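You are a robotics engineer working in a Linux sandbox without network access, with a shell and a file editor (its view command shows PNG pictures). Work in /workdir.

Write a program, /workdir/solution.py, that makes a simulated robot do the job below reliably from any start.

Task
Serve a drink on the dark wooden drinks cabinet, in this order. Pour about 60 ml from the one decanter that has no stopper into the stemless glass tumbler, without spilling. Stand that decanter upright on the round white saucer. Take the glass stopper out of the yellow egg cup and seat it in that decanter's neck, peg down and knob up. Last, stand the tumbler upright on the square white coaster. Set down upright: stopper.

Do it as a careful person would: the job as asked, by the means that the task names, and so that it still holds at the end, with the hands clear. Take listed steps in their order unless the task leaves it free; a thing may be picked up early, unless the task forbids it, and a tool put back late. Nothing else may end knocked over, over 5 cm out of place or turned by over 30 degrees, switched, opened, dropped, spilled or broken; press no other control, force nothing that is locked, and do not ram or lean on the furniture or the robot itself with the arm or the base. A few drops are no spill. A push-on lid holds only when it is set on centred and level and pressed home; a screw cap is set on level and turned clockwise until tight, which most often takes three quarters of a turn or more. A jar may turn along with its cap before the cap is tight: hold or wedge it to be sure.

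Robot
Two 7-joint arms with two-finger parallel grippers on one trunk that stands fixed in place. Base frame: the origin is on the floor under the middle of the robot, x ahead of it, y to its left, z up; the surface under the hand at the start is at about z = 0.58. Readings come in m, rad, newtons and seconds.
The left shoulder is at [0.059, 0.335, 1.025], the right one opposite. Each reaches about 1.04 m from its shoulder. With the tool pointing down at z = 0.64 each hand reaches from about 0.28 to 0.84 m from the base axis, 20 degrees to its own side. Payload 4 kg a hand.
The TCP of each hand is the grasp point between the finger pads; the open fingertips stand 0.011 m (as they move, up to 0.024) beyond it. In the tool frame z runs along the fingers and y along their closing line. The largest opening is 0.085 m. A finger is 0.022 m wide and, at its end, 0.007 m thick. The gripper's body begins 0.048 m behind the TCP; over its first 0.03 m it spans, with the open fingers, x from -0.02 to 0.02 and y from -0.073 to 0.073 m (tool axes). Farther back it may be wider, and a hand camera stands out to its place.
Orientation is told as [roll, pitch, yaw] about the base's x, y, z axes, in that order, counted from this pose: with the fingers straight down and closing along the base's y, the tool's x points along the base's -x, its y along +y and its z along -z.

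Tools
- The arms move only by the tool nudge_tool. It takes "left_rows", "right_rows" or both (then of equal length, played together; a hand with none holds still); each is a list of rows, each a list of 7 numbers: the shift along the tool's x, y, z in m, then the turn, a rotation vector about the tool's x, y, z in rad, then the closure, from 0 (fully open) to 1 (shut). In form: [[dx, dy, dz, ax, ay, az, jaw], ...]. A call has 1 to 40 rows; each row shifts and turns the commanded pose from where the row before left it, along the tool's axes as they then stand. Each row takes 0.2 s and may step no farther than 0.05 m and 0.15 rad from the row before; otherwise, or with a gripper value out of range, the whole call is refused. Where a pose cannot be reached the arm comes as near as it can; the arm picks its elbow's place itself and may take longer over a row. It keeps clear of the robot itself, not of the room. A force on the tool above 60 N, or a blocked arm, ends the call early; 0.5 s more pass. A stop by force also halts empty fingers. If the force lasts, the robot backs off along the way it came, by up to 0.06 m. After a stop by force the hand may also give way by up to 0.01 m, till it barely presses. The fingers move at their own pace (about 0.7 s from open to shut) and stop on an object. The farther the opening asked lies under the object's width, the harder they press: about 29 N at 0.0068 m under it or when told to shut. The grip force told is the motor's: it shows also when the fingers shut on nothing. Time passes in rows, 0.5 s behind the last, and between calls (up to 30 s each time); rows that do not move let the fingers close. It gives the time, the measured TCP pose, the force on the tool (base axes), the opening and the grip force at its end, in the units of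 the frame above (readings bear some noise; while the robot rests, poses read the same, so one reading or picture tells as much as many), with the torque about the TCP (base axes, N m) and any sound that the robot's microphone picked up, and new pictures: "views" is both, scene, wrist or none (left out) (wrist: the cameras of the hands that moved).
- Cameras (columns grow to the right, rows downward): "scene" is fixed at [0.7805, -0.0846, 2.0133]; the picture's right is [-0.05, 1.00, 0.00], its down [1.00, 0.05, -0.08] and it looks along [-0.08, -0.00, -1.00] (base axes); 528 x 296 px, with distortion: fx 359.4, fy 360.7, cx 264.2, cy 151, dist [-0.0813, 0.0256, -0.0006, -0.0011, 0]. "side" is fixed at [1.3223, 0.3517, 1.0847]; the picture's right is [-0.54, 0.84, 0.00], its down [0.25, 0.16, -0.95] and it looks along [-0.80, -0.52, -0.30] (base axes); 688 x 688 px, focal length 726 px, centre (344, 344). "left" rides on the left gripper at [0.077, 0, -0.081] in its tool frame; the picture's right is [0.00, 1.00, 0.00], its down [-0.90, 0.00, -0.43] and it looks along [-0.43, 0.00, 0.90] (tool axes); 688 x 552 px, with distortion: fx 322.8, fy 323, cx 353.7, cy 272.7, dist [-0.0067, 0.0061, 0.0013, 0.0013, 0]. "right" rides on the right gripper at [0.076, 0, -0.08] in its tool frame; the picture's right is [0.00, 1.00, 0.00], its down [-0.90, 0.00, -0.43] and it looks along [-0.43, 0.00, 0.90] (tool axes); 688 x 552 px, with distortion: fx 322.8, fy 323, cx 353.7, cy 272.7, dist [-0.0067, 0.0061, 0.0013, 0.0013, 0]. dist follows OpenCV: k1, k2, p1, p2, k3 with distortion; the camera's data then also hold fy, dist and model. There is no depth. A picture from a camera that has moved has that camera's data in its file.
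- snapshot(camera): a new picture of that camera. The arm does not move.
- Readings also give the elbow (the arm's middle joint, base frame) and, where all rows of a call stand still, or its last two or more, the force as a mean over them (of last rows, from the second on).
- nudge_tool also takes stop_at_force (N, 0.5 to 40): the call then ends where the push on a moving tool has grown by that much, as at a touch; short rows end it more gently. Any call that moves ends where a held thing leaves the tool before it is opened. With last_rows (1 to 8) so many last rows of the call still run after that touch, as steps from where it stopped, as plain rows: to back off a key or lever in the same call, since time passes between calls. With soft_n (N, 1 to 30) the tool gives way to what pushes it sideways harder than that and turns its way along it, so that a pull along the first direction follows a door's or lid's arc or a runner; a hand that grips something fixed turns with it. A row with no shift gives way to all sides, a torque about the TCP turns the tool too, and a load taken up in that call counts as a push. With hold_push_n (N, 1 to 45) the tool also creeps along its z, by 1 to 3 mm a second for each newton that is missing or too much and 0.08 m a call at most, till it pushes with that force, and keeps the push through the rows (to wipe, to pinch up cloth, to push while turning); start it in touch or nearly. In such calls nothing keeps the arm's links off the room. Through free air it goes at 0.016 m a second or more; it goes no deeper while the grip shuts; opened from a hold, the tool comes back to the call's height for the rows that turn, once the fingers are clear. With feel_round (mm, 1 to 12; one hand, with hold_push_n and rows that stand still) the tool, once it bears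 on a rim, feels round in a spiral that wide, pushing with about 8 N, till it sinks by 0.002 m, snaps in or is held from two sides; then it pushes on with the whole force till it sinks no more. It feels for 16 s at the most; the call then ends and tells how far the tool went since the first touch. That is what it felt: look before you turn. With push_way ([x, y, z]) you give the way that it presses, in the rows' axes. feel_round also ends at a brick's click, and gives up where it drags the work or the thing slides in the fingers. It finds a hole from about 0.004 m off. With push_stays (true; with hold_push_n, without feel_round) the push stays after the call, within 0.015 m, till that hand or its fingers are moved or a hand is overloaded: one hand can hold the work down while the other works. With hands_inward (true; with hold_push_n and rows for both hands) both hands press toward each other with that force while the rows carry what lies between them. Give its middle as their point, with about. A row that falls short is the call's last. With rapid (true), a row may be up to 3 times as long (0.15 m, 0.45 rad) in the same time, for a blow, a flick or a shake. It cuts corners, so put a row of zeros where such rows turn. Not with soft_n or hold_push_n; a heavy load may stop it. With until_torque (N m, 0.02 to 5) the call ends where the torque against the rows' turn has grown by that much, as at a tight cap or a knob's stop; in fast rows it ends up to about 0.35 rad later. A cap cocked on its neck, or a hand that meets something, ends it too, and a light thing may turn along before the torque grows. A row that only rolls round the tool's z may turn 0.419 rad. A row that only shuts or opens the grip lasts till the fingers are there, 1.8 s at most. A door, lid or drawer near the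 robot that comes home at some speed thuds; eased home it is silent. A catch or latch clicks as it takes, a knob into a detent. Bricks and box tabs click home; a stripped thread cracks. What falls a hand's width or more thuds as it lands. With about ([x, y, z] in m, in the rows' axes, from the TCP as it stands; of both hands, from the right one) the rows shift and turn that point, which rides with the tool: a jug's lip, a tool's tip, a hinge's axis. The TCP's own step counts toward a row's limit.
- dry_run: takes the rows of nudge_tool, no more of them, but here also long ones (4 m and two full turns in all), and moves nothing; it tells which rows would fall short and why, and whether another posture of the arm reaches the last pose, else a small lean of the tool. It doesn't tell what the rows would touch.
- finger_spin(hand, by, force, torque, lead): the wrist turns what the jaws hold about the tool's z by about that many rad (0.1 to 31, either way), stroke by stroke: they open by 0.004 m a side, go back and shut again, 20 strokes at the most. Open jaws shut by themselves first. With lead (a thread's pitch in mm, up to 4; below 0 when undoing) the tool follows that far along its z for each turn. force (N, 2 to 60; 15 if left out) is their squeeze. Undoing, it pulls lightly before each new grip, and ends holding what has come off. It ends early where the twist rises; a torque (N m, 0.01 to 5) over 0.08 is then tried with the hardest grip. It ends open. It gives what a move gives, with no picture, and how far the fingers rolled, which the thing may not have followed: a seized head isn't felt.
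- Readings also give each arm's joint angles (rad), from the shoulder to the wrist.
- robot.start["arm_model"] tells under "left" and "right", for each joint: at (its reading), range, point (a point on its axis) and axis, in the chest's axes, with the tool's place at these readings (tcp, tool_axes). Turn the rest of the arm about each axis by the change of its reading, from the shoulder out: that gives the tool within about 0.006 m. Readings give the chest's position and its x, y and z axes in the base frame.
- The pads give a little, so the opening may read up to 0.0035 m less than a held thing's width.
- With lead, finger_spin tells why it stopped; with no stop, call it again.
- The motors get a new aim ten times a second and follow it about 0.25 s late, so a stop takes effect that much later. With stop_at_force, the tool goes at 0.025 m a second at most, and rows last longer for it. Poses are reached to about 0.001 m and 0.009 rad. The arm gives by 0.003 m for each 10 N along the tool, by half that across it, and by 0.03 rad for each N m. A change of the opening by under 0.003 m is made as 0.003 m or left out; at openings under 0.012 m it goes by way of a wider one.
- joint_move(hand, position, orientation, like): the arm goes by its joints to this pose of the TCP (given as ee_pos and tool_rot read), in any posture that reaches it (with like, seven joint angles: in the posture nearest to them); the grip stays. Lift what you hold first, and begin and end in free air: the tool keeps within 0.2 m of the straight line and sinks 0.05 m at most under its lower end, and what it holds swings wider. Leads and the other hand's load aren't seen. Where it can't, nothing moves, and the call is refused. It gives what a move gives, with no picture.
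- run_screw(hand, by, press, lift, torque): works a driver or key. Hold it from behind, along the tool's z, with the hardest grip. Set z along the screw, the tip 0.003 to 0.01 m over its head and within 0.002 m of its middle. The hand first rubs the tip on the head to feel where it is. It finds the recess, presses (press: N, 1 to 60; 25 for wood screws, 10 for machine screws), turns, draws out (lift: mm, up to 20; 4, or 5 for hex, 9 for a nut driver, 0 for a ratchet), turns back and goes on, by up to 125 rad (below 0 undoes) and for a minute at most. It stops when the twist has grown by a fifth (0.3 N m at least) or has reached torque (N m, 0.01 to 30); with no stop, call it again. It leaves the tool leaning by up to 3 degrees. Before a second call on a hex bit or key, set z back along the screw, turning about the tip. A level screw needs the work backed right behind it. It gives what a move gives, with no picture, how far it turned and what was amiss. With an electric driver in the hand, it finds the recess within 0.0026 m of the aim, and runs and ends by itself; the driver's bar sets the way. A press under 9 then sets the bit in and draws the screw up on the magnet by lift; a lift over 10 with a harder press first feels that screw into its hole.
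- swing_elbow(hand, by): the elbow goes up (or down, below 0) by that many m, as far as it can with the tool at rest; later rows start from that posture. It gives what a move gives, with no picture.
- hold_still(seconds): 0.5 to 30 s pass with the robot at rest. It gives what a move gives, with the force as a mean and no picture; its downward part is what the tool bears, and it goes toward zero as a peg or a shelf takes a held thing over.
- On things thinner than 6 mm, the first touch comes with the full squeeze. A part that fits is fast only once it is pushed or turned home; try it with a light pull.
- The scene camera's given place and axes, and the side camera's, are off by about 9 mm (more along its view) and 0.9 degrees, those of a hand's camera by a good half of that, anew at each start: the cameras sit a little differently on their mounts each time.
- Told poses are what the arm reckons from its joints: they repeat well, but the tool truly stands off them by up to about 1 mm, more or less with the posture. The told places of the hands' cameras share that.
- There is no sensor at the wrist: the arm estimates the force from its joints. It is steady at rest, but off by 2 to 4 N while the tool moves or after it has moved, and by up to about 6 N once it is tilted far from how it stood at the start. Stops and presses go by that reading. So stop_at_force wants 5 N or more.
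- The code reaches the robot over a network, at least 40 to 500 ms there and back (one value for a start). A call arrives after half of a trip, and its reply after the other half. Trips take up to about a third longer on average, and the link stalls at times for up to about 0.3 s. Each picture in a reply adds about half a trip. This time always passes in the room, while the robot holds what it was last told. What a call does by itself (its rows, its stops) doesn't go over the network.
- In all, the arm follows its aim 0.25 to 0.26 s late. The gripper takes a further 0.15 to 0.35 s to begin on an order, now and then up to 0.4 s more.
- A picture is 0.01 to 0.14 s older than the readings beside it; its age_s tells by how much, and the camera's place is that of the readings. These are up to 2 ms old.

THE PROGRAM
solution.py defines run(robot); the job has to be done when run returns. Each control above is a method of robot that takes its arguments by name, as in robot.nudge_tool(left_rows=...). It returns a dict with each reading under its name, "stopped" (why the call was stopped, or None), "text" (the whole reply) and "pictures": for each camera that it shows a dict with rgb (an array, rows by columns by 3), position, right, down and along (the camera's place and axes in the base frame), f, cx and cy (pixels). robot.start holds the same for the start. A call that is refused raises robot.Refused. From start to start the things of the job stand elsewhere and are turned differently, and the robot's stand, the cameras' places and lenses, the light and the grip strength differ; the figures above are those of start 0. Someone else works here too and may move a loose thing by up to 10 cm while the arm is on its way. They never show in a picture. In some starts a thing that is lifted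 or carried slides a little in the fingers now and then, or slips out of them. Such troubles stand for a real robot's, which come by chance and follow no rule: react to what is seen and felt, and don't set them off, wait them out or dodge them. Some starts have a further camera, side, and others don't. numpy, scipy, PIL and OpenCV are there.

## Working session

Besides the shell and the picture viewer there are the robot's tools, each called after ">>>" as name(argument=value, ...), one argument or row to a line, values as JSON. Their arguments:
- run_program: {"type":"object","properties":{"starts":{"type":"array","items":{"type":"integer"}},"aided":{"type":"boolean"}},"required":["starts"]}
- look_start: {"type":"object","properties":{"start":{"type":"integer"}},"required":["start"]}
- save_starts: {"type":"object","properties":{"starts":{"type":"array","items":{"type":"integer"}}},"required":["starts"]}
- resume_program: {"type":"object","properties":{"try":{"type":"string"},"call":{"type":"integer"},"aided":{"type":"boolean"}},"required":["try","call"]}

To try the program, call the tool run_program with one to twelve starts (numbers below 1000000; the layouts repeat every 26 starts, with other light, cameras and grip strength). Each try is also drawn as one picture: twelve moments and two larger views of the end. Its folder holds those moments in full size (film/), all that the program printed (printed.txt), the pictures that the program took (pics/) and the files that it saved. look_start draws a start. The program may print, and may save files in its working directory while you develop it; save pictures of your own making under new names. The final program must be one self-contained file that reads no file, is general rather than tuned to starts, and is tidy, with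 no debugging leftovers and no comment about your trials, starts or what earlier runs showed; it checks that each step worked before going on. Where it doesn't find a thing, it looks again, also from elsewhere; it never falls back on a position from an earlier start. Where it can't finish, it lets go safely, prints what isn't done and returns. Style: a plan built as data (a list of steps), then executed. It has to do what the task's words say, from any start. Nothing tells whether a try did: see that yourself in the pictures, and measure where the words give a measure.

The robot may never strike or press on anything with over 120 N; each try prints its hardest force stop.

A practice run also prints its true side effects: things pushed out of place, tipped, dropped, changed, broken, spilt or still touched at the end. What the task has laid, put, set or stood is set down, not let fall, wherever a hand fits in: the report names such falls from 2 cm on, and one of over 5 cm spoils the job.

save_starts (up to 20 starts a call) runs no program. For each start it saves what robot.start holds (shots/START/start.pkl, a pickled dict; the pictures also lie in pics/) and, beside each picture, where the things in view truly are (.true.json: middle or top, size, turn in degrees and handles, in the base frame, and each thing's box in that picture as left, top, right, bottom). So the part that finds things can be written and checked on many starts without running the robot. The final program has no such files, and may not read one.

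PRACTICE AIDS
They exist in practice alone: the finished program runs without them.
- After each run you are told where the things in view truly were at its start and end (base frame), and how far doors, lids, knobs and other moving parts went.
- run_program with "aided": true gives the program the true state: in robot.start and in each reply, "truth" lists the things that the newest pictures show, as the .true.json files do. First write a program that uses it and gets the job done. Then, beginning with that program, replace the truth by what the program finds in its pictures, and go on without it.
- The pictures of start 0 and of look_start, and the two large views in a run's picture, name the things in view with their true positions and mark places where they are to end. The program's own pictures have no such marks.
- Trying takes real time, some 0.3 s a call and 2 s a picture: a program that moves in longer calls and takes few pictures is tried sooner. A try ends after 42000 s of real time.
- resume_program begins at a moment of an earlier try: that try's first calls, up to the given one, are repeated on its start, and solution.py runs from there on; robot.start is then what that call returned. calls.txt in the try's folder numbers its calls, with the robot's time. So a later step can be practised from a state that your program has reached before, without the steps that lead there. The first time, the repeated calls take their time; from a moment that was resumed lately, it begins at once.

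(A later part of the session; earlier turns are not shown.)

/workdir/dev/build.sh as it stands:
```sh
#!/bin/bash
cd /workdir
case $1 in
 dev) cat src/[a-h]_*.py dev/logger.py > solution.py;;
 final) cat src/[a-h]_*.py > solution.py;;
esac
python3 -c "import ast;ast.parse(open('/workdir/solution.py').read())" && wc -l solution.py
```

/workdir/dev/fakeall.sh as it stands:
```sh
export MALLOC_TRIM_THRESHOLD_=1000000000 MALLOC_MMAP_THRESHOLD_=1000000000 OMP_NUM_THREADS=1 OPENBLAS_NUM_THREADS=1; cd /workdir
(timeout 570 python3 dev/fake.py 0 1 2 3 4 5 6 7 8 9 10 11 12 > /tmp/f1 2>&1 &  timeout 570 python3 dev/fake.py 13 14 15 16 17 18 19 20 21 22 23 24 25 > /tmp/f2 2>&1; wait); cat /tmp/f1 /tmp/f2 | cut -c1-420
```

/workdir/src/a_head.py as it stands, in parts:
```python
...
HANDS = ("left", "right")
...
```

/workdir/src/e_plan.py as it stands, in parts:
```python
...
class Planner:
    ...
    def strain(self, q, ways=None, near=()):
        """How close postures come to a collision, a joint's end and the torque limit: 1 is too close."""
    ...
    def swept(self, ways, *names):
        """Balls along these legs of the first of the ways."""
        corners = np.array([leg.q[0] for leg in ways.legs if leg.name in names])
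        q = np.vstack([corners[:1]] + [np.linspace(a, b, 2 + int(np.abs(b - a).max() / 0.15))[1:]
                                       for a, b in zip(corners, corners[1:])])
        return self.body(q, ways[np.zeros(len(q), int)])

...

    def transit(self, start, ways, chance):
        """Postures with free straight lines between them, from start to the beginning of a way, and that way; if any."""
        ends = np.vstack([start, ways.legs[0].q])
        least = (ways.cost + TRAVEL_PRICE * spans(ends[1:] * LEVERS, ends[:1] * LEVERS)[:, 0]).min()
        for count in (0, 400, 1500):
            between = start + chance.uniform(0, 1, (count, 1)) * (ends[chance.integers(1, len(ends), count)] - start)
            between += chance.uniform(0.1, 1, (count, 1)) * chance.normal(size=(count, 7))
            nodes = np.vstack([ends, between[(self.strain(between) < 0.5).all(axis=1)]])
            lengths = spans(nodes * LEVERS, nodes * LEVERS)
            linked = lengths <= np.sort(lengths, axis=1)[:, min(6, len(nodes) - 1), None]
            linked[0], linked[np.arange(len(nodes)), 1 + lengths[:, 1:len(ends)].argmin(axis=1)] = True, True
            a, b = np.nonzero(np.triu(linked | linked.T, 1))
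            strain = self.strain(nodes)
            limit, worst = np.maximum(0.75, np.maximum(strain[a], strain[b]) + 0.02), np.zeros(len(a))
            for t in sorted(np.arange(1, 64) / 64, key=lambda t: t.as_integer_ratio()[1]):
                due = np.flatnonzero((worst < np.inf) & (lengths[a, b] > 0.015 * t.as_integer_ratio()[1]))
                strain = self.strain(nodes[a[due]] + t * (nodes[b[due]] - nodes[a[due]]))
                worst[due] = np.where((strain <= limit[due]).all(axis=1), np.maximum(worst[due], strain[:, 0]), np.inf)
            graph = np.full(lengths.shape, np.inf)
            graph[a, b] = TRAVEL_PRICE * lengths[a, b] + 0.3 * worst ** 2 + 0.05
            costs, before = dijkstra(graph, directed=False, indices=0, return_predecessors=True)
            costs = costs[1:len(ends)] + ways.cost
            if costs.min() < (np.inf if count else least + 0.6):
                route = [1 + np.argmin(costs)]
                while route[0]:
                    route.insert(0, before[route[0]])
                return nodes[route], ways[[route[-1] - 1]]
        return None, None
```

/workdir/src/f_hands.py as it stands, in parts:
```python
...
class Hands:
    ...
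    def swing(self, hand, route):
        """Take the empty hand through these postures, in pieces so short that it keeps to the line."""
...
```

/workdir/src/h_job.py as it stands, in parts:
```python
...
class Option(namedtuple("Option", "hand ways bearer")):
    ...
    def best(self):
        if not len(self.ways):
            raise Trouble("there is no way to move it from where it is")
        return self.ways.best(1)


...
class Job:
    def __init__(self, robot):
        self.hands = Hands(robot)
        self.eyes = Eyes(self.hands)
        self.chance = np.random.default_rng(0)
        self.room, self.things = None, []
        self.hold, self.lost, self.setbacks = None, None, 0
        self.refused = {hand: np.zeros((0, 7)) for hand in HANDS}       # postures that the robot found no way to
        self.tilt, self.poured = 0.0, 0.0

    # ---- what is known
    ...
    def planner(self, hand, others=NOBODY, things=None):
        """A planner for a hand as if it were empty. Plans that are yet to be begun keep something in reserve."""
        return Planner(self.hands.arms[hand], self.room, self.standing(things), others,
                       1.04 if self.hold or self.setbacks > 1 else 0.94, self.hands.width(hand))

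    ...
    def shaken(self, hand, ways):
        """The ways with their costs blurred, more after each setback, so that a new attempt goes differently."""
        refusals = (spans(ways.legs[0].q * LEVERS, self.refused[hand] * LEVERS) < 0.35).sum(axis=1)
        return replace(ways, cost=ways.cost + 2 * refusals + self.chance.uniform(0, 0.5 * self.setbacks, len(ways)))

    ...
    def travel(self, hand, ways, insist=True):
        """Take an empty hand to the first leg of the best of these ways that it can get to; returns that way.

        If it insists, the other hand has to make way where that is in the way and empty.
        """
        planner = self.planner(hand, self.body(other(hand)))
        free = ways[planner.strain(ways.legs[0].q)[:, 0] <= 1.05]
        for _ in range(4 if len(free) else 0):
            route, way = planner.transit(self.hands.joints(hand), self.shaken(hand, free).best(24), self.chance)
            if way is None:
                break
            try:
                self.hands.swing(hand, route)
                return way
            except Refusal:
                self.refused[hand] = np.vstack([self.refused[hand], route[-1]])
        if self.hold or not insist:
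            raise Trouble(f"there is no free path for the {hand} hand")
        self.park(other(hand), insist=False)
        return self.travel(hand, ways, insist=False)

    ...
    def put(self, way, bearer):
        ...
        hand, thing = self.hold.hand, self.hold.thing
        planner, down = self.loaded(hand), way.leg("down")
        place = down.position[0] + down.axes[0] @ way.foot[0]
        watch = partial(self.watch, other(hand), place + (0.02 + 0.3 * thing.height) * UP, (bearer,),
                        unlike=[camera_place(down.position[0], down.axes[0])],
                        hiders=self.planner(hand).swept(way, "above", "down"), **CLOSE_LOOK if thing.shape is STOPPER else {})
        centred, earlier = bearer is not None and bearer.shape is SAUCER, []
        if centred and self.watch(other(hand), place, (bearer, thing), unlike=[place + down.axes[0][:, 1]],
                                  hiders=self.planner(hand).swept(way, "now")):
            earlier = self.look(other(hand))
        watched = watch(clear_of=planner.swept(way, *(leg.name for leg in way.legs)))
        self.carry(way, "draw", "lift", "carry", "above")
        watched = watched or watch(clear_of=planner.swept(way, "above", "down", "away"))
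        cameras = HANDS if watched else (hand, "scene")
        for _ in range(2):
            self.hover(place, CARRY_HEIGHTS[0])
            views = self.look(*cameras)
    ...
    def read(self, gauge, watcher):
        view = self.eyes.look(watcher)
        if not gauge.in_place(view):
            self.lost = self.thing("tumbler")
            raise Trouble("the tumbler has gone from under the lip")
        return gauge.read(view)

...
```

```bash
cd /workdir && python3 - <<'EOF'
def sub(p,old,new):
    s=open(p).read(); assert s.count(old)==1,(p,old,s.count(old)); open(p,'w').write(s.replace(old,new))
p='src/h_job.py'
sub(p,'''hiders=self.planner(hand).swept(way, "now")):''','''hiders=self.planner(hand).swept(way, "now"), dips=(40, 52, 64)):''')
sub(p,'''        self.tilt, self.poured = 0.0, 0.0
''','''        self.trails = {hand: np.zeros((0, 7)) for hand in HANDS}        # postures that each arm last came by
        self.tilt, self.poured = 0.0, 0.0
''')
sub(p,'''self.shaken(hand, free).best(24), self.chance)
''','''self.shaken(hand, free).best(24), self.trails[hand], self.chance)
''')
sub(p,'''                self.hands.swing(hand, route)
''','''                self.hands.swing(hand, route)
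                self.trails[hand] = np.vstack([self.trails[hand], route[:-1]])[-12:]
''')
p='src/e_plan.py'
sub(p,'''    def transit(self, start, ways, chance):
        """Postures with free straight lines between them, from start to the beginning of a way, and that way; if any."""
''','''    def transit(self, start, ways, trail, chance):
        """Postures with free straight lines between them, from start to the beginning of a way, and that way; if any.

        It goes directly, or else by the postures of a trail and by random ones.
        """
''')
sub(p,'''            nodes = np.vstack([ends, between[(self.strain(between) < 0.5).all(axis=1)]])
''','''            known = np.vstack([ends, trail[(self.strain(trail) < 1.05).all(axis=1)]]) if count else ends
            nodes = np.vstack([known, between[(self.strain(between) < 0.5).all(axis=1)]])
''')
sub(p,'''            a, b = np.nonzero(np.triu''','''            linked[len(ends):len(known), :len(known)] = True
            a, b = np.nonzero(np.triu''')
EOF
bash dev/fakeall.sh | cut -c1-220 | grep -E "\[|NOW|rror|cab"; MOVE=2 bash dev/fakeall.sh | cut -c1-330 | grep -E "not done|rror|no free"; dev/build.sh dev
```

```text
2 123 9 views 9 NOWATCH L:dec 3.2 >sau L:sto 0.7 NOWATCH NOWATCH >dec L:tum 0.3 NOWATCH NOWATCH >coa
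3 159 39 views 9 L:dec 7.9 >cab R:dec 0.4 >sau L:sto 0.6 >dec L:tum 0.3 >coa
4 128 9 views 9 NOWATCH L:dec 1.9 >sau NOWATCH L:sto 0.8 NOWATCH NOWATCH >dec L:tum 0.3 >coa
7 211 42 views 9 R:tum 13.9 >cab L:dec 9.5 >cab R:dec 0.7 >sau L:sto 0.6 >dec L:tum 1.0 >cab L:tum 1.0 >coa
9 123 9 views 9 NOWATCH R:dec 7.1 >sau R:sto 0.5 >dec R:tum 0.3 NOWATCH NOWATCH >coa
14 152 27 views 9 L:tum 7.1 >cab L:dec 1.1 >sau L:sto 0.5 >dec R:tum 0.3 >coa
18 142 9 views 9 NOWATCH L:dec 4.2 >sau L:sto 0.8 >dec R:tum 0.5 >coa
19 152 29 views 9 R:tum 11.4 >cab L:dec 5.5 >sau R:sto 0.6 >dec L:tum 0.5 >coa
22 158 34 views 9 L:dec 10.7 >cab R:dec 0.9 >sau L:sto 0.5 >dec L:tum 0.6 >coa
23 129 23 views 9 R:dec 8.9 >sau L:sto 0.9 >dec R:tum 1.9 NOWATCH NOWATCH >coa
25 128 11 views 9 NOWATCH L:dec 2.3 >sau R:sto 0.8 >dec R:tum 0.3 >coa
Still running in the background as job /tmp/bash_jobs.1000/659dcc43d1f4 (pid 25932).
```

```bash
tail -n +12 /tmp/bash_jobs.1000/659dcc43d1f4/stdout; cat /tmp/bash_jobs.1000/659dcc43d1f4/stderr; cat /tmp/f1 /tmp/f2 | wc -l
```

```text
1915 solution.py
26
```

>>> run_program(
  starts=[57,58,60,67,70,71,72,73,75],
  aided=true,
)

```text
start 57: the program ran to its end; ended at 484 s after 241 calls; force stops 0; side effects: none; picture: runs/022_start57/film.png
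truly, at the start (base frame, m): sherry decanter middle [0.883, 0.092, 0.681], turned -138.0 degrees; tumbler middle [0.624, -0.044, 0.626], turned 127.0 degrees; saucer top [0.732, -0.179, 0.585], turned -152.0 degrees; sherry decanter stopper middle [0.75, 0.029, 0.651], turned -45.0 degrees; marble coaster middle [0.511, -0.131, 0.584], turned -41.0 degrees; brandy decanter stopper middle [0.573, -0.417, 0.801], turned -45.0 degrees; sherry glass middle [0.412, -0.214, 0.635], turned -45.0 degrees; port decanter stopper middle [0.46, -0.53, 0.771], turned -45.0 degrees
truly, at the end (base frame, m): sherry decanter middle [0.729, -0.176, 0.688], turned -147.0 degrees; tumbler middle [0.512, -0.131, 0.634], turned 103.0 degrees; saucer top [0.732, -0.179, 0.585], turned -152.0 degrees; sherry decanter stopper middle [0.723, -0.173, 0.798], turned -58.0 degrees; marble coaster middle [0.511, -0.131, 0.584], turned -41.0 degrees; brandy decanter stopper middle [0.573, -0.417, 0.801], turned -45.0 degrees; sherry glass middle [0.412, -0.214, 0.635], turned -45.0 degrees
done, with about 60 ml in the tumbler

start 58: the program ran to its end; ended at 559 s after 299 calls; force stops 0; side effects: none; picture: runs/022_start58/film.png
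truly, at the start (base frame, m): sherry decanter middle [0.956, -0.058, 0.681], turned -34.0 degrees; tumbler middle [0.82, -0.182, 0.626], turned 4.0 degrees; saucer top [0.762, -0.352, 0.585], turned 79.0 degrees; sherry decanter stopper middle [0.748, -0.037, 0.651], turned -45.0 degrees; marble coaster middle [0.658, -0.131, 0.584], turned 4.0 degrees; brandy decanter stopper middle [0.573, -0.488, 0.801], turned -45.0 degrees; port decanter stopper middle [0.46, -0.601, 0.771], turned -45.0 degrees; sherry glass middle [0.46, -0.289, 0.635], turned -45.0 degrees; brandy decanter middle [0.573, -0.488, 0.686], turned -45.0 degrees; sherry glass middle [0.362, -0.487, 0.635], turned -45.0 degrees
truly, at the end (base frame, m): sherry decanter middle [0.761, -0.349, 0.688], turned -73.0 degrees; tumbler middle [0.657, -0.132, 0.634], turned -2.0 degrees; sherry decanter stopper middle [0.758, -0.346, 0.799], turned -86.0 degrees; marble coaster middle [0.658, -0.131, 0.584], turned 4.0 degrees; sherry glass middle [0.46, -0.289, 0.635], turned -45.0 degrees
truly, parts that move: left glass slider slides from 0 (shut) to 360 (open) mm: 0 at the start, 0 to 0 on the way, 0 at the end
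done, with about 61 ml in the tumbler

start 60: the program ran to its end; ended at 594 s after 289 calls; force stops 0; side effects: none; picture: runs/022_start60/film.png
truly, at the start (base frame, m): sherry decanter middle [0.908, 0.012, 0.681], turned 54.0 degrees; tumbler middle [0.588, -0.225, 0.626], turned 94.0 degrees; saucer top [0.815, -0.261, 0.585], turned 97.0 degrees; sherry decanter stopper middle [0.785, -0.007, 0.651], turned -45.0 degrees; marble coaster middle [0.473, -0.42, 0.584], turned -131.0 degrees; brandy decanter stopper middle [0.608, -0.452, 0.801], turned -45.0 degrees; port decanter stopper middle [0.495, -0.565, 0.771], turned -45.0 degrees; sherry glass middle [0.449, -0.3, 0.635], turned -45.0 degrees
truly, at the end (base frame, m): sherry decanter middle [0.812, -0.258, 0.689], turned 35.0 degrees; tumbler middle [0.472, -0.418, 0.634], turned 76.0 degrees; saucer top [0.814, -0.261, 0.585], turned 97.0 degrees; sherry decanter stopper middle [0.808, -0.255, 0.799], turned -65.0 degrees; marble coaster middle [0.473, -0.42, 0.584], turned -131.0 degrees; brandy decanter stopper middle [0.608, -0.452, 0.801], turned -45.0 degrees; port decanter stopper middle [0.495, -0.565, 0.771], turned -45.0 degrees; brandy decanter middle [0.608, -0.452, 0.686], turned -45.0 degrees; sherry glass middle [0.449, -0.3, 0.635], turned -45.0 degrees
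truly, parts that move: left glass slider slides from 0 (shut) to 360 (open) mm: 0 at the start, 0 to 0 on the way, 0 at the end; right glass slider slides from 0 (shut) to 360 (open) mm: 0 at the start, 0 to 0 on the way, 0 at the end
stand the tumbler on the coaster: there is no way to move it from where it is
stand the tumbler on the coaster: there is no way to move it from where it is
done, with about 61 ml in the tumbler

start 67: the program ran to its end; ended at 550 s after 304 calls; force stops 0; side effects: none; picture: runs/022_start67/film.png
truly, at the start (base frame, m): sherry decanter middle [0.945, -0.001, 0.681], turned -158.0 degrees; tumbler middle [0.646, -0.114, 0.626], turned 3.0 degrees; saucer top [0.755, -0.304, 0.585], turned -115.0 degrees; sherry decanter stopper middle [0.785, -0.003, 0.651], turned -46.0 degrees; marble coaster middle [0.516, -0.233, 0.584], turned 13.0 degrees; brandy decanter stopper middle [0.608, -0.452, 0.801], turned -45.0 degrees; port decanter stopper middle [0.495, -0.565, 0.771], turned -45.0 degrees; sherry glass middle [0.424, -0.326, 0.635], turned -45.0 degrees; brandy decanter middle [0.608, -0.452, 0.686], turned -45.0 degrees
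truly, at the end (base frame, m): sherry decanter middle [0.752, -0.3, 0.688], turned 164.0 degrees; tumbler middle [0.517, -0.232, 0.634], turned -11.0 degrees; saucer top [0.755, -0.303, 0.585], turned -115.0 degrees; sherry decanter stopper middle [0.745, -0.296, 0.798], turned -66.0 degrees; marble coaster middle [0.516, -0.233, 0.584], turned 13.0 degrees; sherry glass middle [0.424, -0.326, 0.635], turned -45.0 degrees; brandy decanter stopper middle [0.608, -0.452, 0.801], turned -45.0 degrees
truly, parts that move: left glass slider slides from 0 (shut) to 360 (open) mm: 0 at the start, 0 to 0 on the way, 0 at the end; right glass slider slides from 0 (shut) to 360 (open) mm: 0 at the start, 0 to 0 on the way, 0 at the end
seat the stopper in the decanter: the stopper is not to be seen in its place
done, with about 63 ml in the tumbler

start 70: the program ran to its end; ended at 183 s after 67 calls; force stops 0; side effects: decanter tipped; spilled 121 ml or g; something was spilt; picture: runs/022_start70/film.png
truly, at the start (base frame, m): sherry decanter middle [0.71, 0.76, 0.681], turned -177.0 degrees; tumbler middle [0.469, 0.477, 0.626], turned -143.0 degrees; saucer top [0.676, 0.352, 0.585], turned -137.0 degrees; sherry decanter stopper middle [0.46, 0.6, 0.651], turned 0.0 degrees; marble coaster middle [0.4, 0.193, 0.584], turned 1.0 degrees; port decanter stopper middle [0.65, 0.0, 0.771], turned 0.0 degrees; brandy decanter stopper middle [0.65, 0.16, 0.801], turned 0.0 degrees; sherry glass middle [0.554, -0.02, 0.635], turned 0.0 degrees
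truly, at the end (base frame, m): sherry decanter middle [0.211, 0.461, 0.052], turned -5.0 degrees; tumbler middle [0.469, 0.477, 0.626], turned -143.0 degrees; saucer top [0.676, 0.352, 0.585], turned -137.0 degrees; sherry decanter stopper middle [0.46, 0.6, 0.651], turned 0.0 degrees; marble coaster middle [0.4, 0.193, 0.584], turned 1.0 degrees
truly, parts that move: left glass slider slides from 0 (shut) to 360 (open) mm: 0 at the start, 0 to 0 on the way, 0 at the end; right glass slider slides from 0 (shut) to 360 (open) mm: 0 at the start, 0 to 0 on the way, 0 at the end
pour about 60 ml into the tumbler: there is no free path for the right hand
pour about 60 ml into the tumbler: there is no free path for the right hand
pour about 60 ml into the tumbler: there is no free path for the right hand
pour about 60 ml into the tumbler: there is no free path for the right hand
pour about 60 ml into the tumbler: there is no free path for the right hand
pour about 60 ml into the tumbler: there is no free path for the right hand
pour about 60 ml into the tumbler: there is no free path for the right hand
pour about 60 ml into the tumbler: there is no free path for the right hand
there is no free path for the right hand
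not done: pour about 60 ml into the tumbler; stand the decanter on the saucer; seat the stopper in the decanter; stand the tumbler on the coaster; take the hands clear

start 71: the program ran to its end; ended at 537 s after 297 calls; force stops 0; side effects: none; picture: runs/022_start71/film.png
truly, at the start (base frame, m): sherry decanter middle [0.906, 0.14, 0.681], turned 46.0 degrees; tumbler middle [0.834, -0.021, 0.626], turned -170.0 degrees; saucer top [0.776, -0.177, 0.585], turned -26.0 degrees; sherry decanter stopper middle [0.75, 0.029, 0.651], turned -45.0 degrees; marble coaster middle [0.544, -0.189, 0.584], turned 41.0 degrees; brandy decanter stopper middle [0.573, -0.417, 0.801], turned -45.0 degrees; port decanter stopper middle [0.46, -0.53, 0.771], turned -45.0 degrees; sherry glass middle [0.408, -0.21, 0.635], turned -45.0 degrees; brandy decanter middle [0.573, -0.417, 0.686], turned -45.0 degrees
truly, at the end (base frame, m): sherry decanter middle [0.774, -0.177, 0.689], turned 11.0 degrees; tumbler middle [0.543, -0.188, 0.634], turned 140.0 degrees; saucer top [0.776, -0.177, 0.585], turned -26.0 degrees; sherry decanter stopper middle [0.773, -0.176, 0.799], turned -61.0 degrees; marble coaster middle [0.544, -0.189, 0.584], turned 41.0 degrees; brandy decanter stopper middle [0.573, -0.417, 0.801], turned -45.0 degrees; port decanter stopper middle [0.46, -0.53, 0.771], turned -45.0 degrees; brandy decanter middle [0.573, -0.417, 0.686], turned -45.0 degrees; sherry glass middle [0.408, -0.21, 0.635], turned -45.0 degrees; port decanter middle [0.46, -0.53, 0.671], turned -45.0 degrees
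truly, parts that move: left glass slider slides from 0 (shut) to 360 (open) mm: 0 at the start, 0 to 0 on the way, 0 at the end
pour about 60 ml into the tumbler: the tumbler is not to be seen in its place
done, with about 59 ml in the tumbler

start 72: the program ran to its end; ended at 602 s after 296 calls; force stops 0; side effects: none; picture: runs/022_start72/film.png
truly, at the start (base frame, m): sherry decanter middle [0.956, -0.089, 0.681], turned -137.0 degrees; tumbler middle [0.659, -0.086, 0.626], turned 143.0 degrees; saucer top [0.696, -0.295, 0.585], turned -155.0 degrees; sherry decanter stopper middle [0.75, 0.029, 0.651], turned -45.0 degrees; marble coaster middle [0.407, -0.325, 0.584], turned 13.0 degrees; brandy decanter stopper middle [0.573, -0.417, 0.801], turned -45.0 degrees; port decanter stopper middle [0.46, -0.53, 0.771], turned -45.0 degrees; sherry glass middle [0.458, -0.221, 0.635], turned -45.0 degrees; sherry glass middle [0.359, -0.419, 0.635], turned -45.0 degrees; brandy decanter middle [0.573, -0.417, 0.686], turned -45.0 degrees; egg cup middle [0.75, 0.029, 0.611], turned -45.0 degrees
truly, at the end (base frame, m): sherry decanter middle [0.691, -0.294, 0.688], turned -174.0 degrees; tumbler middle [0.408, -0.324, 0.634], turned 142.0 degrees; saucer top [0.693, -0.296, 0.585], turned -154.0 degrees; sherry decanter stopper middle [0.687, -0.291, 0.798], turned -66.0 degrees; marble coaster middle [0.407, -0.325, 0.584], turned 13.0 degrees; brandy decanter stopper middle [0.573, -0.417, 0.801], turned -45.0 degrees; port decanter stopper middle [0.46, -0.53, 0.771], turned -45.0 degrees; brandy decanter middle [0.573, -0.417, 0.686], turned -45.0 degrees; sherry glass middle [0.458, -0.221, 0.635], turned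 -45.0 degrees; port decanter middle [0.46, -0.53, 0.671], turned -45.0 degrees; sherry glass middle [0.359, -0.419, 0.635], turned -45.0 degrees
truly, parts that move: left glass slider slides from 0 (shut) to 360 (open) mm: 0 at the start, 0 to 0 on the way, 0 at the end
done, with about 57 ml in the tumbler

start 73: the program ran to its end; ended at 500 s after 256 calls; force stops 0; side effects: none; picture: runs/022_start73/film.png
truly, at the start (base frame, m): sherry decanter middle [0.937, 0.039, 0.681], turned 61.0 degrees; tumbler middle [0.545, -0.034, 0.626], turned 121.0 degrees; saucer top [0.72, -0.083, 0.585], turned 136.0 degrees; sherry decanter stopper middle [0.749, 0.099, 0.651], turned -45.0 degrees; marble coaster middle [0.376, -0.254, 0.584], turned -175.0 degrees; brandy decanter stopper middle [0.573, -0.346, 0.801], turned -45.0 degrees; port decanter stopper middle [0.46, -0.459, 0.771], turned -45.0 degrees; brandy decanter middle [0.573, -0.346, 0.686], turned -45.0 degrees; sherry glass middle [0.477, -0.208, 0.635], turned -45.0 degrees; port decanter middle [0.46, -0.459, 0.671], turned -45.0 degrees; sherry glass middle [0.378, -0.406, 0.635], turned -45.0 degrees; blue-rimmed saucer middle [0.72, -0.083, 0.589], turned 136.0 degrees
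truly, at the end (base frame, m): sherry decanter middle [0.721, -0.085, 0.689], turned 40.0 degrees; tumbler middle [0.376, -0.255, 0.634], turned 81.0 degrees; saucer top [0.72, -0.083, 0.585], turned 136.0 degrees; sherry decanter stopper middle [0.723, -0.089, 0.799], turned -59.0 degrees; marble coaster middle [0.376, -0.254, 0.584], turned -175.0 degrees; brandy decanter stopper middle [0.573, -0.346, 0.801], turned -45.0 degrees; port decanter stopper middle [0.46, -0.459, 0.771], turned -45.0 degrees; brandy decanter middle [0.573, -0.346, 0.686], turned -45.0 degrees; sherry glass middle [0.477, -0.208, 0.635], turned -45.0 degrees; port decanter middle [0.46, -0.459, 0.671], turned -45.0 degrees; sherry glass middle [0.378, -0.406, 0.635], turned -45.0 degrees
truly, parts that move: right glass slider slides from 0 (shut) to 360 (open) mm: 0 at the start, 0 to 0 on the way, 0 at the end; left glass slider slides from 0 (shut) to 360 (open) mm: 0 at the start, 0 to 0 on the way, 0 at the end
done, with about 57 ml in the tumbler

start 75: the program ran to its end; ended at 438 s after 239 calls; force stops 0; side effects: none; picture: runs/022_start75/film.png
truly, at the start (base frame, m): sherry decanter middle [0.914, 0.093, 0.681], turned 124.0 degrees; tumbler middle [0.742, -0.035, 0.626], turned -45.0 degrees; saucer top [0.81, -0.234, 0.585], turned -118.0 degrees; sherry decanter stopper middle [0.785, 0.067, 0.651], turned -46.0 degrees; marble coaster middle [0.67, -0.101, 0.584], turned 44.0 degrees; brandy decanter stopper middle [0.608, -0.382, 0.801], turned -45.0 degrees; port decanter stopper middle [0.495, -0.495, 0.771], turned -45.0 degrees; brandy decanter middle [0.608, -0.382, 0.686], turned -45.0 degrees; sherry glass middle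 [0.495, -0.184, 0.635], turned -45.0 degrees; sherry glass middle [0.396, -0.382, 0.635], turned -45.0 degrees; port decanter middle [0.495, -0.495, 0.671], turned -45.0 degrees
truly, at the end (base frame, m): sherry decanter middle [0.808, -0.232, 0.688], turned 105.0 degrees; tumbler middle [0.67, -0.102, 0.634], turned -36.0 degrees; sherry decanter stopper middle [0.805, -0.229, 0.798], turned -47.0 degrees; marble coaster middle [0.67, -0.101, 0.584], turned 44.0 degrees; brandy decanter stopper middle [0.608, -0.382, 0.801], turned -45.0 degrees; sherry glass middle [0.495, -0.184, 0.635], turned -45.0 degrees
truly, parts that move: left glass slider slides from 0 (shut) to 360 (open) mm: 0 at the start, 0 to 0 on the way, -0 at the end; right glass slider slides from 0 (shut) to 360 (open) mm: 0 at the start, 0 to 0 on the way, 0 at the end
done, with about 61 ml in the tumbler
```

```bash
cd /workdir && grep -v "^[0-9]* read" runs/022_start70/notes.txt | cut -c1-200 | uniq; sed -n 28,70p runs/022_start70/calls.txt | tr '\n' ';'; echo; for r in 57 58 60 67 71 72 73 75; do echo == $r; grep -v "^[0-9]* read" runs/022_start$r/notes.txt | grep -E "see_in_hand dec|confirm saucer|lrlr|lrrl| land | lower |##|TRUEMOVE|REFUSED|STOPPED|seek|^calls" | cut -c1-135; done
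```

```text
30 find_all 9 views; egg cup(0.2 -2.4); saucer(-0.2 -0.1); coaster(0.5 -0.3); decante(1.2 -0.8); stopper; stopper; stopper(0.2 -2.4); tumbler(-0.9 -1.6); stemmed; stemmed; stemmed
33 watch NOWATCH
39 confirm decanter l fit 0.34 shift (-2.2 0.6) err (-1.0 -0.2)
42 confirm decanter l fit 0.36 shift (1.0 0.7) err (-0.0 0.5)
45 take left decanter dip 0 draw 30 cost 5.0 w 0.0328 f 37.5 decanter 0.00 tilt 0.0 true 0 err (-0.0 0.5 -0.5) w 0.0328
50 confirm tumbler r fit 0.44 shift (0.9 0.9) err (-0.0 -0.7)
## pour about 60 ml into the tumbler: there is no free path for the right hand
## there is no free path for the right hand
57 lower 96.0
TRUEMOVE 59 glide/let_go/stand_down/give_up/_run_code sherry decanter [0.417 0.472 0.772] [0.405 0.426 0.765] tilt 14 tcp [0.12 0.2 ]
TRUEMOVE 60 swing/travel/park/finish/give_up/_run_code sherry decanter [0.405 0.426 0.765] [0.214 0.461 0.052] tilt 90 tcp [0.47 0.15]
## not done: pour about 60 ml into the tumbler; stand the decanter on the saucer; seat the stopper in the decanter; stand the tumbler on the coaster; take the hands clear
calls 68 pictures 19 t 182.7 cpu 32
END decanter {'centre': [0.211, 0.461, 0.052], 'tilt': 90}
END tumbler {'centre': [0.469, 0.477, 0.626], 'tilt': 0}
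END stopper {'centre': [0.46, 0.6, 0.651], 'tilt': 0}
END coaster {'centre': [0.4, 0.193, 0.584], 'tilt': 0}
END saucer {'top': [0.676, 0.352, 0.585]}
END egg cup {'centre': [0.46, 0.6, 0.611], 'tilt': 0}
28 67.3 s joint_move;29 68.4 s hold_still;30 68.4 s snapshot;31 89.2 s joint_move;32 93.4 s joint_move;33 97.6 s joint_move;34 98.8 s nudge_tool;35 101.2 s joint_move;36 103.3 s joint_move;37 106.3 s joint_move;38 107.3 s hold_still;39 107.4 s snapshot;40 109.5 s nudge_tool;41 110.5 s hold_still;42 110.6 s snapshot;43 112.0 s nudge_tool;44 115.2 s nudge_tool;45 116.8 s nudge_tool;46 122.6 s joint_move;47 126.1 s joint_move;48 129.8 s joint_move;49 130.8 s hold_still;50 130.9 s snapshot;51 133.4 s nudge_tool;52 135.5 s nudge_tool;53 138.8 s nudge_tool;54 139.8 s nudge_tool;55 146.9 s nudge_tool;56 156.9 s nudge_tool;57 158.6 s nudge_tool;58 159.9 s nudge_tool;59 162.7 s nudge_tool;60 166.1 s joint_move;61 169.2 s joint_move;62 174.2 s joint_move;63 178.5 s joint_move;64 182.7 s joint_move;65 182.8 s snapshot;66 182.9 s snapshot;67 183.0 s snapshot;
== 57
127 see_in_hand decanter 0.36 tilt 4.9 true 4 err (-0.6 1.6 1.4) w 0.0328
127 confirm saucer rlr fit 0.80 shift (0.5 1.0) err (1.4 1.1)
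131 see_in_hand decanter 0.35 tilt 0.2 true 0 err (-1.1 1.2 1.4) w 0.0328
131 confirm saucer rlr fit 0.82 shift (0.3 0.0) err (1.6 1.1)
133 lower 2.7
145 confirm decanter lrrl fit 0.26 shift (-0.1 -0.3) err (-2.4 2.4) tilt 4
REFUSED 166 joint_move right [-1.52  1.4  -0.46  1.96  2.15 -1.27 -0.08] it found no way there; nothing moved
181 lower 12.5
185 lower 12.4
189 lower 12.3
192 lower 1.1
192 land dec (-3.0 3.0) tilt 4 stopper (-7.0 5.0 215.0) tilt 1 saucer [0.732, -0.179] -152.0
228 lower 0.6
## done, with about 60 ml in the tumbler
calls 241 pictures 79 t 482.6 cpu 44
== 58
REFUSED 59 joint_move left [ 0.25  1.81  0.    1.3   0.6  -1.68 -0.02] it found no way there; nothing moved
156 see_in_hand decanter 0.31 tilt 0.8 true 1 err (-1.4 1.0 2.4) w 0.0329
156 confirm saucer llr fit 0.87 shift (0.6 -0.5) err (1.1 -1.3)
160 see_in_hand decanter 0.31 tilt 0.1 true 0 err (-2.2 1.5 3.0) w 0.0329
160 confirm saucer llr fit 0.88 shift (0.0 0.3) err (1.1 -1.0)
162 lower 4.7
173 confirm decanter lrlr fit 0.24 shift (-0.0 -0.4) err (-5.9 4.9) tilt 4
202 see_in_hand decanter 0.31 tilt 4.1 true 5 err (-0.7 0.5 0.2) w 0.0336
202 confirm saucer llr fit 0.81 shift (-1.0 -0.8) err (0.1 -1.8)
206 see_in_hand decanter 0.34 tilt 0.8 true 0 err (-1.8 1.2 0.8) w 0.0336
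206 confirm saucer llr fit 0.83 shift (0.3 0.3) err (0.4 -1.5)
208 lower 2.6
219 confirm decanter lrlr fit 0.25 shift (0.3 0.0) err (-2.6 3.6) tilt 3
251 lower 1.2
251 land dec (-1.0 2.0) tilt 3 stopper (-4.0 6.0 215.0) tilt 1 saucer [0.762, -0.352] 80.0
286 lower -0.0
## done, with about 61 ml in the tumbler
calls 299 pictures 104 t 557.8 cpu 57
== 60
146 see_in_hand decanter 0.34 tilt 0.9 true 0 err (-1.6 1.0 0.0) w 0.0328
146 confirm saucer llr fit 0.75 shift (1.8 -1.5) err (0.5 0.3)
150 see_in_hand decanter 0.33 tilt 0.2 true 1 err (-2.0 1.2 -0.1) w 0.0328
150 confirm saucer llr fit 0.76 shift (0.0 0.0) err (0.5 0.3)
152 lower 1.8
163 confirm decanter lrlr fit 0.23 shift (-2.1 1.3) err (-9.4 3.5) tilt 4
193 see_in_hand decanter 0.34 tilt 3.9 true 4 err (-1.7 1.8 0.3) w 0.0328
193 confirm saucer llr fit 0.70 shift (-1.3 0.0) err (0.2 0.3)
197 see_in_hand decanter 0.35 tilt 0.3 true 1 err (-1.2 1.5 0.7) w 0.0328
197 confirm saucer llr fit 0.69 shift (0.0 0.0) err (0.2 0.3)
199 lower 2.1
210 confirm decanter lrlr fit 0.24 shift (0.2 0.0) err (-4.6 4.1) tilt 3
241 lower 0.1
241 land dec (-2.0 3.0) tilt 3 stopper (-6.0 6.0 215.0) tilt 1 saucer [0.814, -0.261] 97.0
## stand the tumbler on the coaster: there is no way to move it from where it is
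## stand the tumbler on the coaster: there is no way to move it from where it is
278 lower 0.3
## done, with about 61 ml in the tumbler
calls 290 pictures 100 t 592.3 cpu 78
== 67
134 see_in_hand decanter 0.29 tilt 0.8 true 2 err (0.6 0.4 2.8) w 0.0328
134 confirm saucer llr fit 0.80 shift (0.0 -0.5) err (-0.1 -0.5)
138 see_in_hand decanter 0.30 tilt 0.3 true 1 err (0.2 0.2 3.7) w 0.0328
138 confirm saucer llr fit 0.80 shift (0.0 0.0) err (-0.1 -0.5)
140 lower 4.8
151 confirm decanter lrlr fit 0.27 shift (-1.1 0.3) err (8.0 -3.5) tilt 4
179 see_in_hand decanter 0.35 tilt 0.6 true 0 err (-1.0 -0.1 -0.0) w 0.0332
179 confirm saucer llr fit 0.81 shift (0.0 0.3) err (-0.1 -1.3)
183 see_in_hand decanter 0.35 tilt 0.3 true 1 err (-1.1 0.1 -0.1) w 0.0332
183 confirm saucer llr fit 0.82 shift (0.0 0.0) err (-0.1 -1.3)
185 lower 1.7
196 confirm decanter lrlr fit 0.22 shift (-1.0 0.3) err (-5.9 4.0) tilt 4
228 lower 10.9
232 lower 10.8
236 lower 10.7
239 lower -0.0
239 land dec (-3.0 3.0) tilt 4 stopper (-8.0 7.0 214.0) tilt 4 saucer [0.755, -0.303] -115.0
## seat the stopper in the decanter: the stopper is not to be seen in its place
260 seek stopper err (-0.2 0.5) tilt 4
291 lower 1.2
## done, with about 63 ml in the tumbler
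calls 305 pictures 100 t 549.7 cpu 51
== 71
65 lower -1.1
## pour about 60 ml into the tumbler: the tumbler is not to be seen in its place
106 seek tumbler err (-1.5 -0.0)
201 see_in_hand decanter 0.31 tilt 4.7 true 5 err (0.4 -0.3 0.7) w 0.0327
201 confirm saucer rlr fit 0.76 shift (0.7 0.0) err (-0.2 0.3)
205 see_in_hand decanter 0.33 tilt 0.4 true 0 err (-0.5 -0.1 -0.1) w 0.0327
205 confirm saucer rlr fit 0.76 shift (0.0 0.0) err (-0.2 0.3)
207 lower 0.8
REFUSED 216 joint_move left [ 1.15  1.63  0.43  1.44 -0.84 -1.39 -0.24] it found no way there; nothing moved
218 confirm decanter lrrl fit 0.40 shift (-0.5 0.1) err (-1.0 1.1) tilt 1
250 lower 0.2
250 land dec (-2.0 0.0) tilt 1 stopper (-3.0 1.0 214.0) tilt 0 saucer [0.776, -0.177] -26.0
285 lower -0.0
## done, with about 59 ml in the tumbler
calls 297 pictures 102 t 536.8 cpu 60
== 72
142 see_in_hand decanter 0.30 tilt 0.2 true 1 err (-1.1 0.8 -1.1) w 0.0328
142 confirm saucer llr fit 0.43 shift (-0.3 -0.8) err (-0.5 -0.5)
146 see_in_hand decanter 0.30 tilt 0.2 true 1 err (-1.3 1.3 -0.1) w 0.0328
146 confirm saucer llr fit 0.42 shift (-0.3 -0.3) err (-0.7 -0.8)
148 lower 0.5
159 confirm decanter lrlr fit 0.24 shift (-1.8 2.1) err (-7.5 5.2) tilt 5
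186 see_in_hand decanter 0.30 tilt 0.3 true 1 err (0.3 -0.4 -1.3) w 0.0367
186 confirm saucer llr fit 0.66 shift (-0.5 0.6) err (1.7 0.8)
190 see_in_hand decanter 0.32 tilt 1.2 true 0 err (-0.8 1.3 0.1) w 0.0367
190 confirm saucer llr fit 0.68 shift (0.0 0.0) err (1.7 0.8)
192 lower -2.5
204 confirm decanter lrlr fit 0.30 shift (0.1 0.5) err (-3.0 0.9) tilt 2
REFUSED 226 joint_move right [-1.48  1.31  0.    1.99  2.08 -1.68  0.14] it found no way there; nothing moved
REFUSED 226 joint_move right [-1.84  1.41 -0.45  1.98  2.3  -1.28 -0.14] it found no way there; nothing moved
242 lower -0.6
242 land dec (-2.0 2.0) tilt 2 stopper (-6.0 6.0 214.0) tilt 3 saucer [0.693, -0.296] -154.0
280 lower 1.1
## done, with about 57 ml in the tumbler
calls 295 pictures 98 t 600.1 cpu 49
== 73
156 see_in_hand decanter 0.36 tilt 1.3 true 2 err (0.4 -0.4 -2.5) w 0.0327
156 confirm saucer rlr fit 0.82 shift (-0.3 1.3) err (-0.5 0.6)
160 see_in_hand decanter 0.35 tilt 0.4 true 0 err (0.2 -0.6 -2.3) w 0.0327
160 confirm saucer rlr fit 0.80 shift (0.0 0.0) err (-0.5 0.6)
162 lower -0.8
173 confirm decanter lrrl fit 0.42 shift (-0.1 0.4) err (1.1 -3.3) tilt 2
205 lower 8.6
209 lower 0.3
209 land dec (1.0 -2.0) tilt 2 stopper (3.0 -5.0 215.0) tilt 2 saucer [0.72, -0.083] 136.0
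244 lower 0.2
## done, with about 57 ml in the tumbler
calls 257 pictures 91 t 499.0 cpu 43
== 75
145 see_in_hand decanter 0.30 tilt 4.1 true 4 err (-3.0 -0.4 2.4) w 0.0333
145 confirm saucer llr fit 0.74 shift (0.7 -0.7) err (-1.1 -2.2)
149 see_in_hand decanter 0.30 tilt 0.3 true 1 err (-3.2 0.1 2.4) w 0.0333
149 confirm saucer llr fit 0.71 shift (0.0 -0.3) err (-1.1 -2.5)
151 lower 4.0
162 confirm decanter lrlr fit 0.26 shift (0.2 -0.5) err (-2.7 1.8) tilt 2
193 lower -0.6
193 land dec (-2.0 2.0) tilt 2 stopper (-5.0 4.0 214.0) tilt 1 saucer [0.81, -0.234] -118.0
228 lower 1.2
## done, with about 61 ml in the tumbler
calls 240 pictures 86 t 437.3 cpu 57
```

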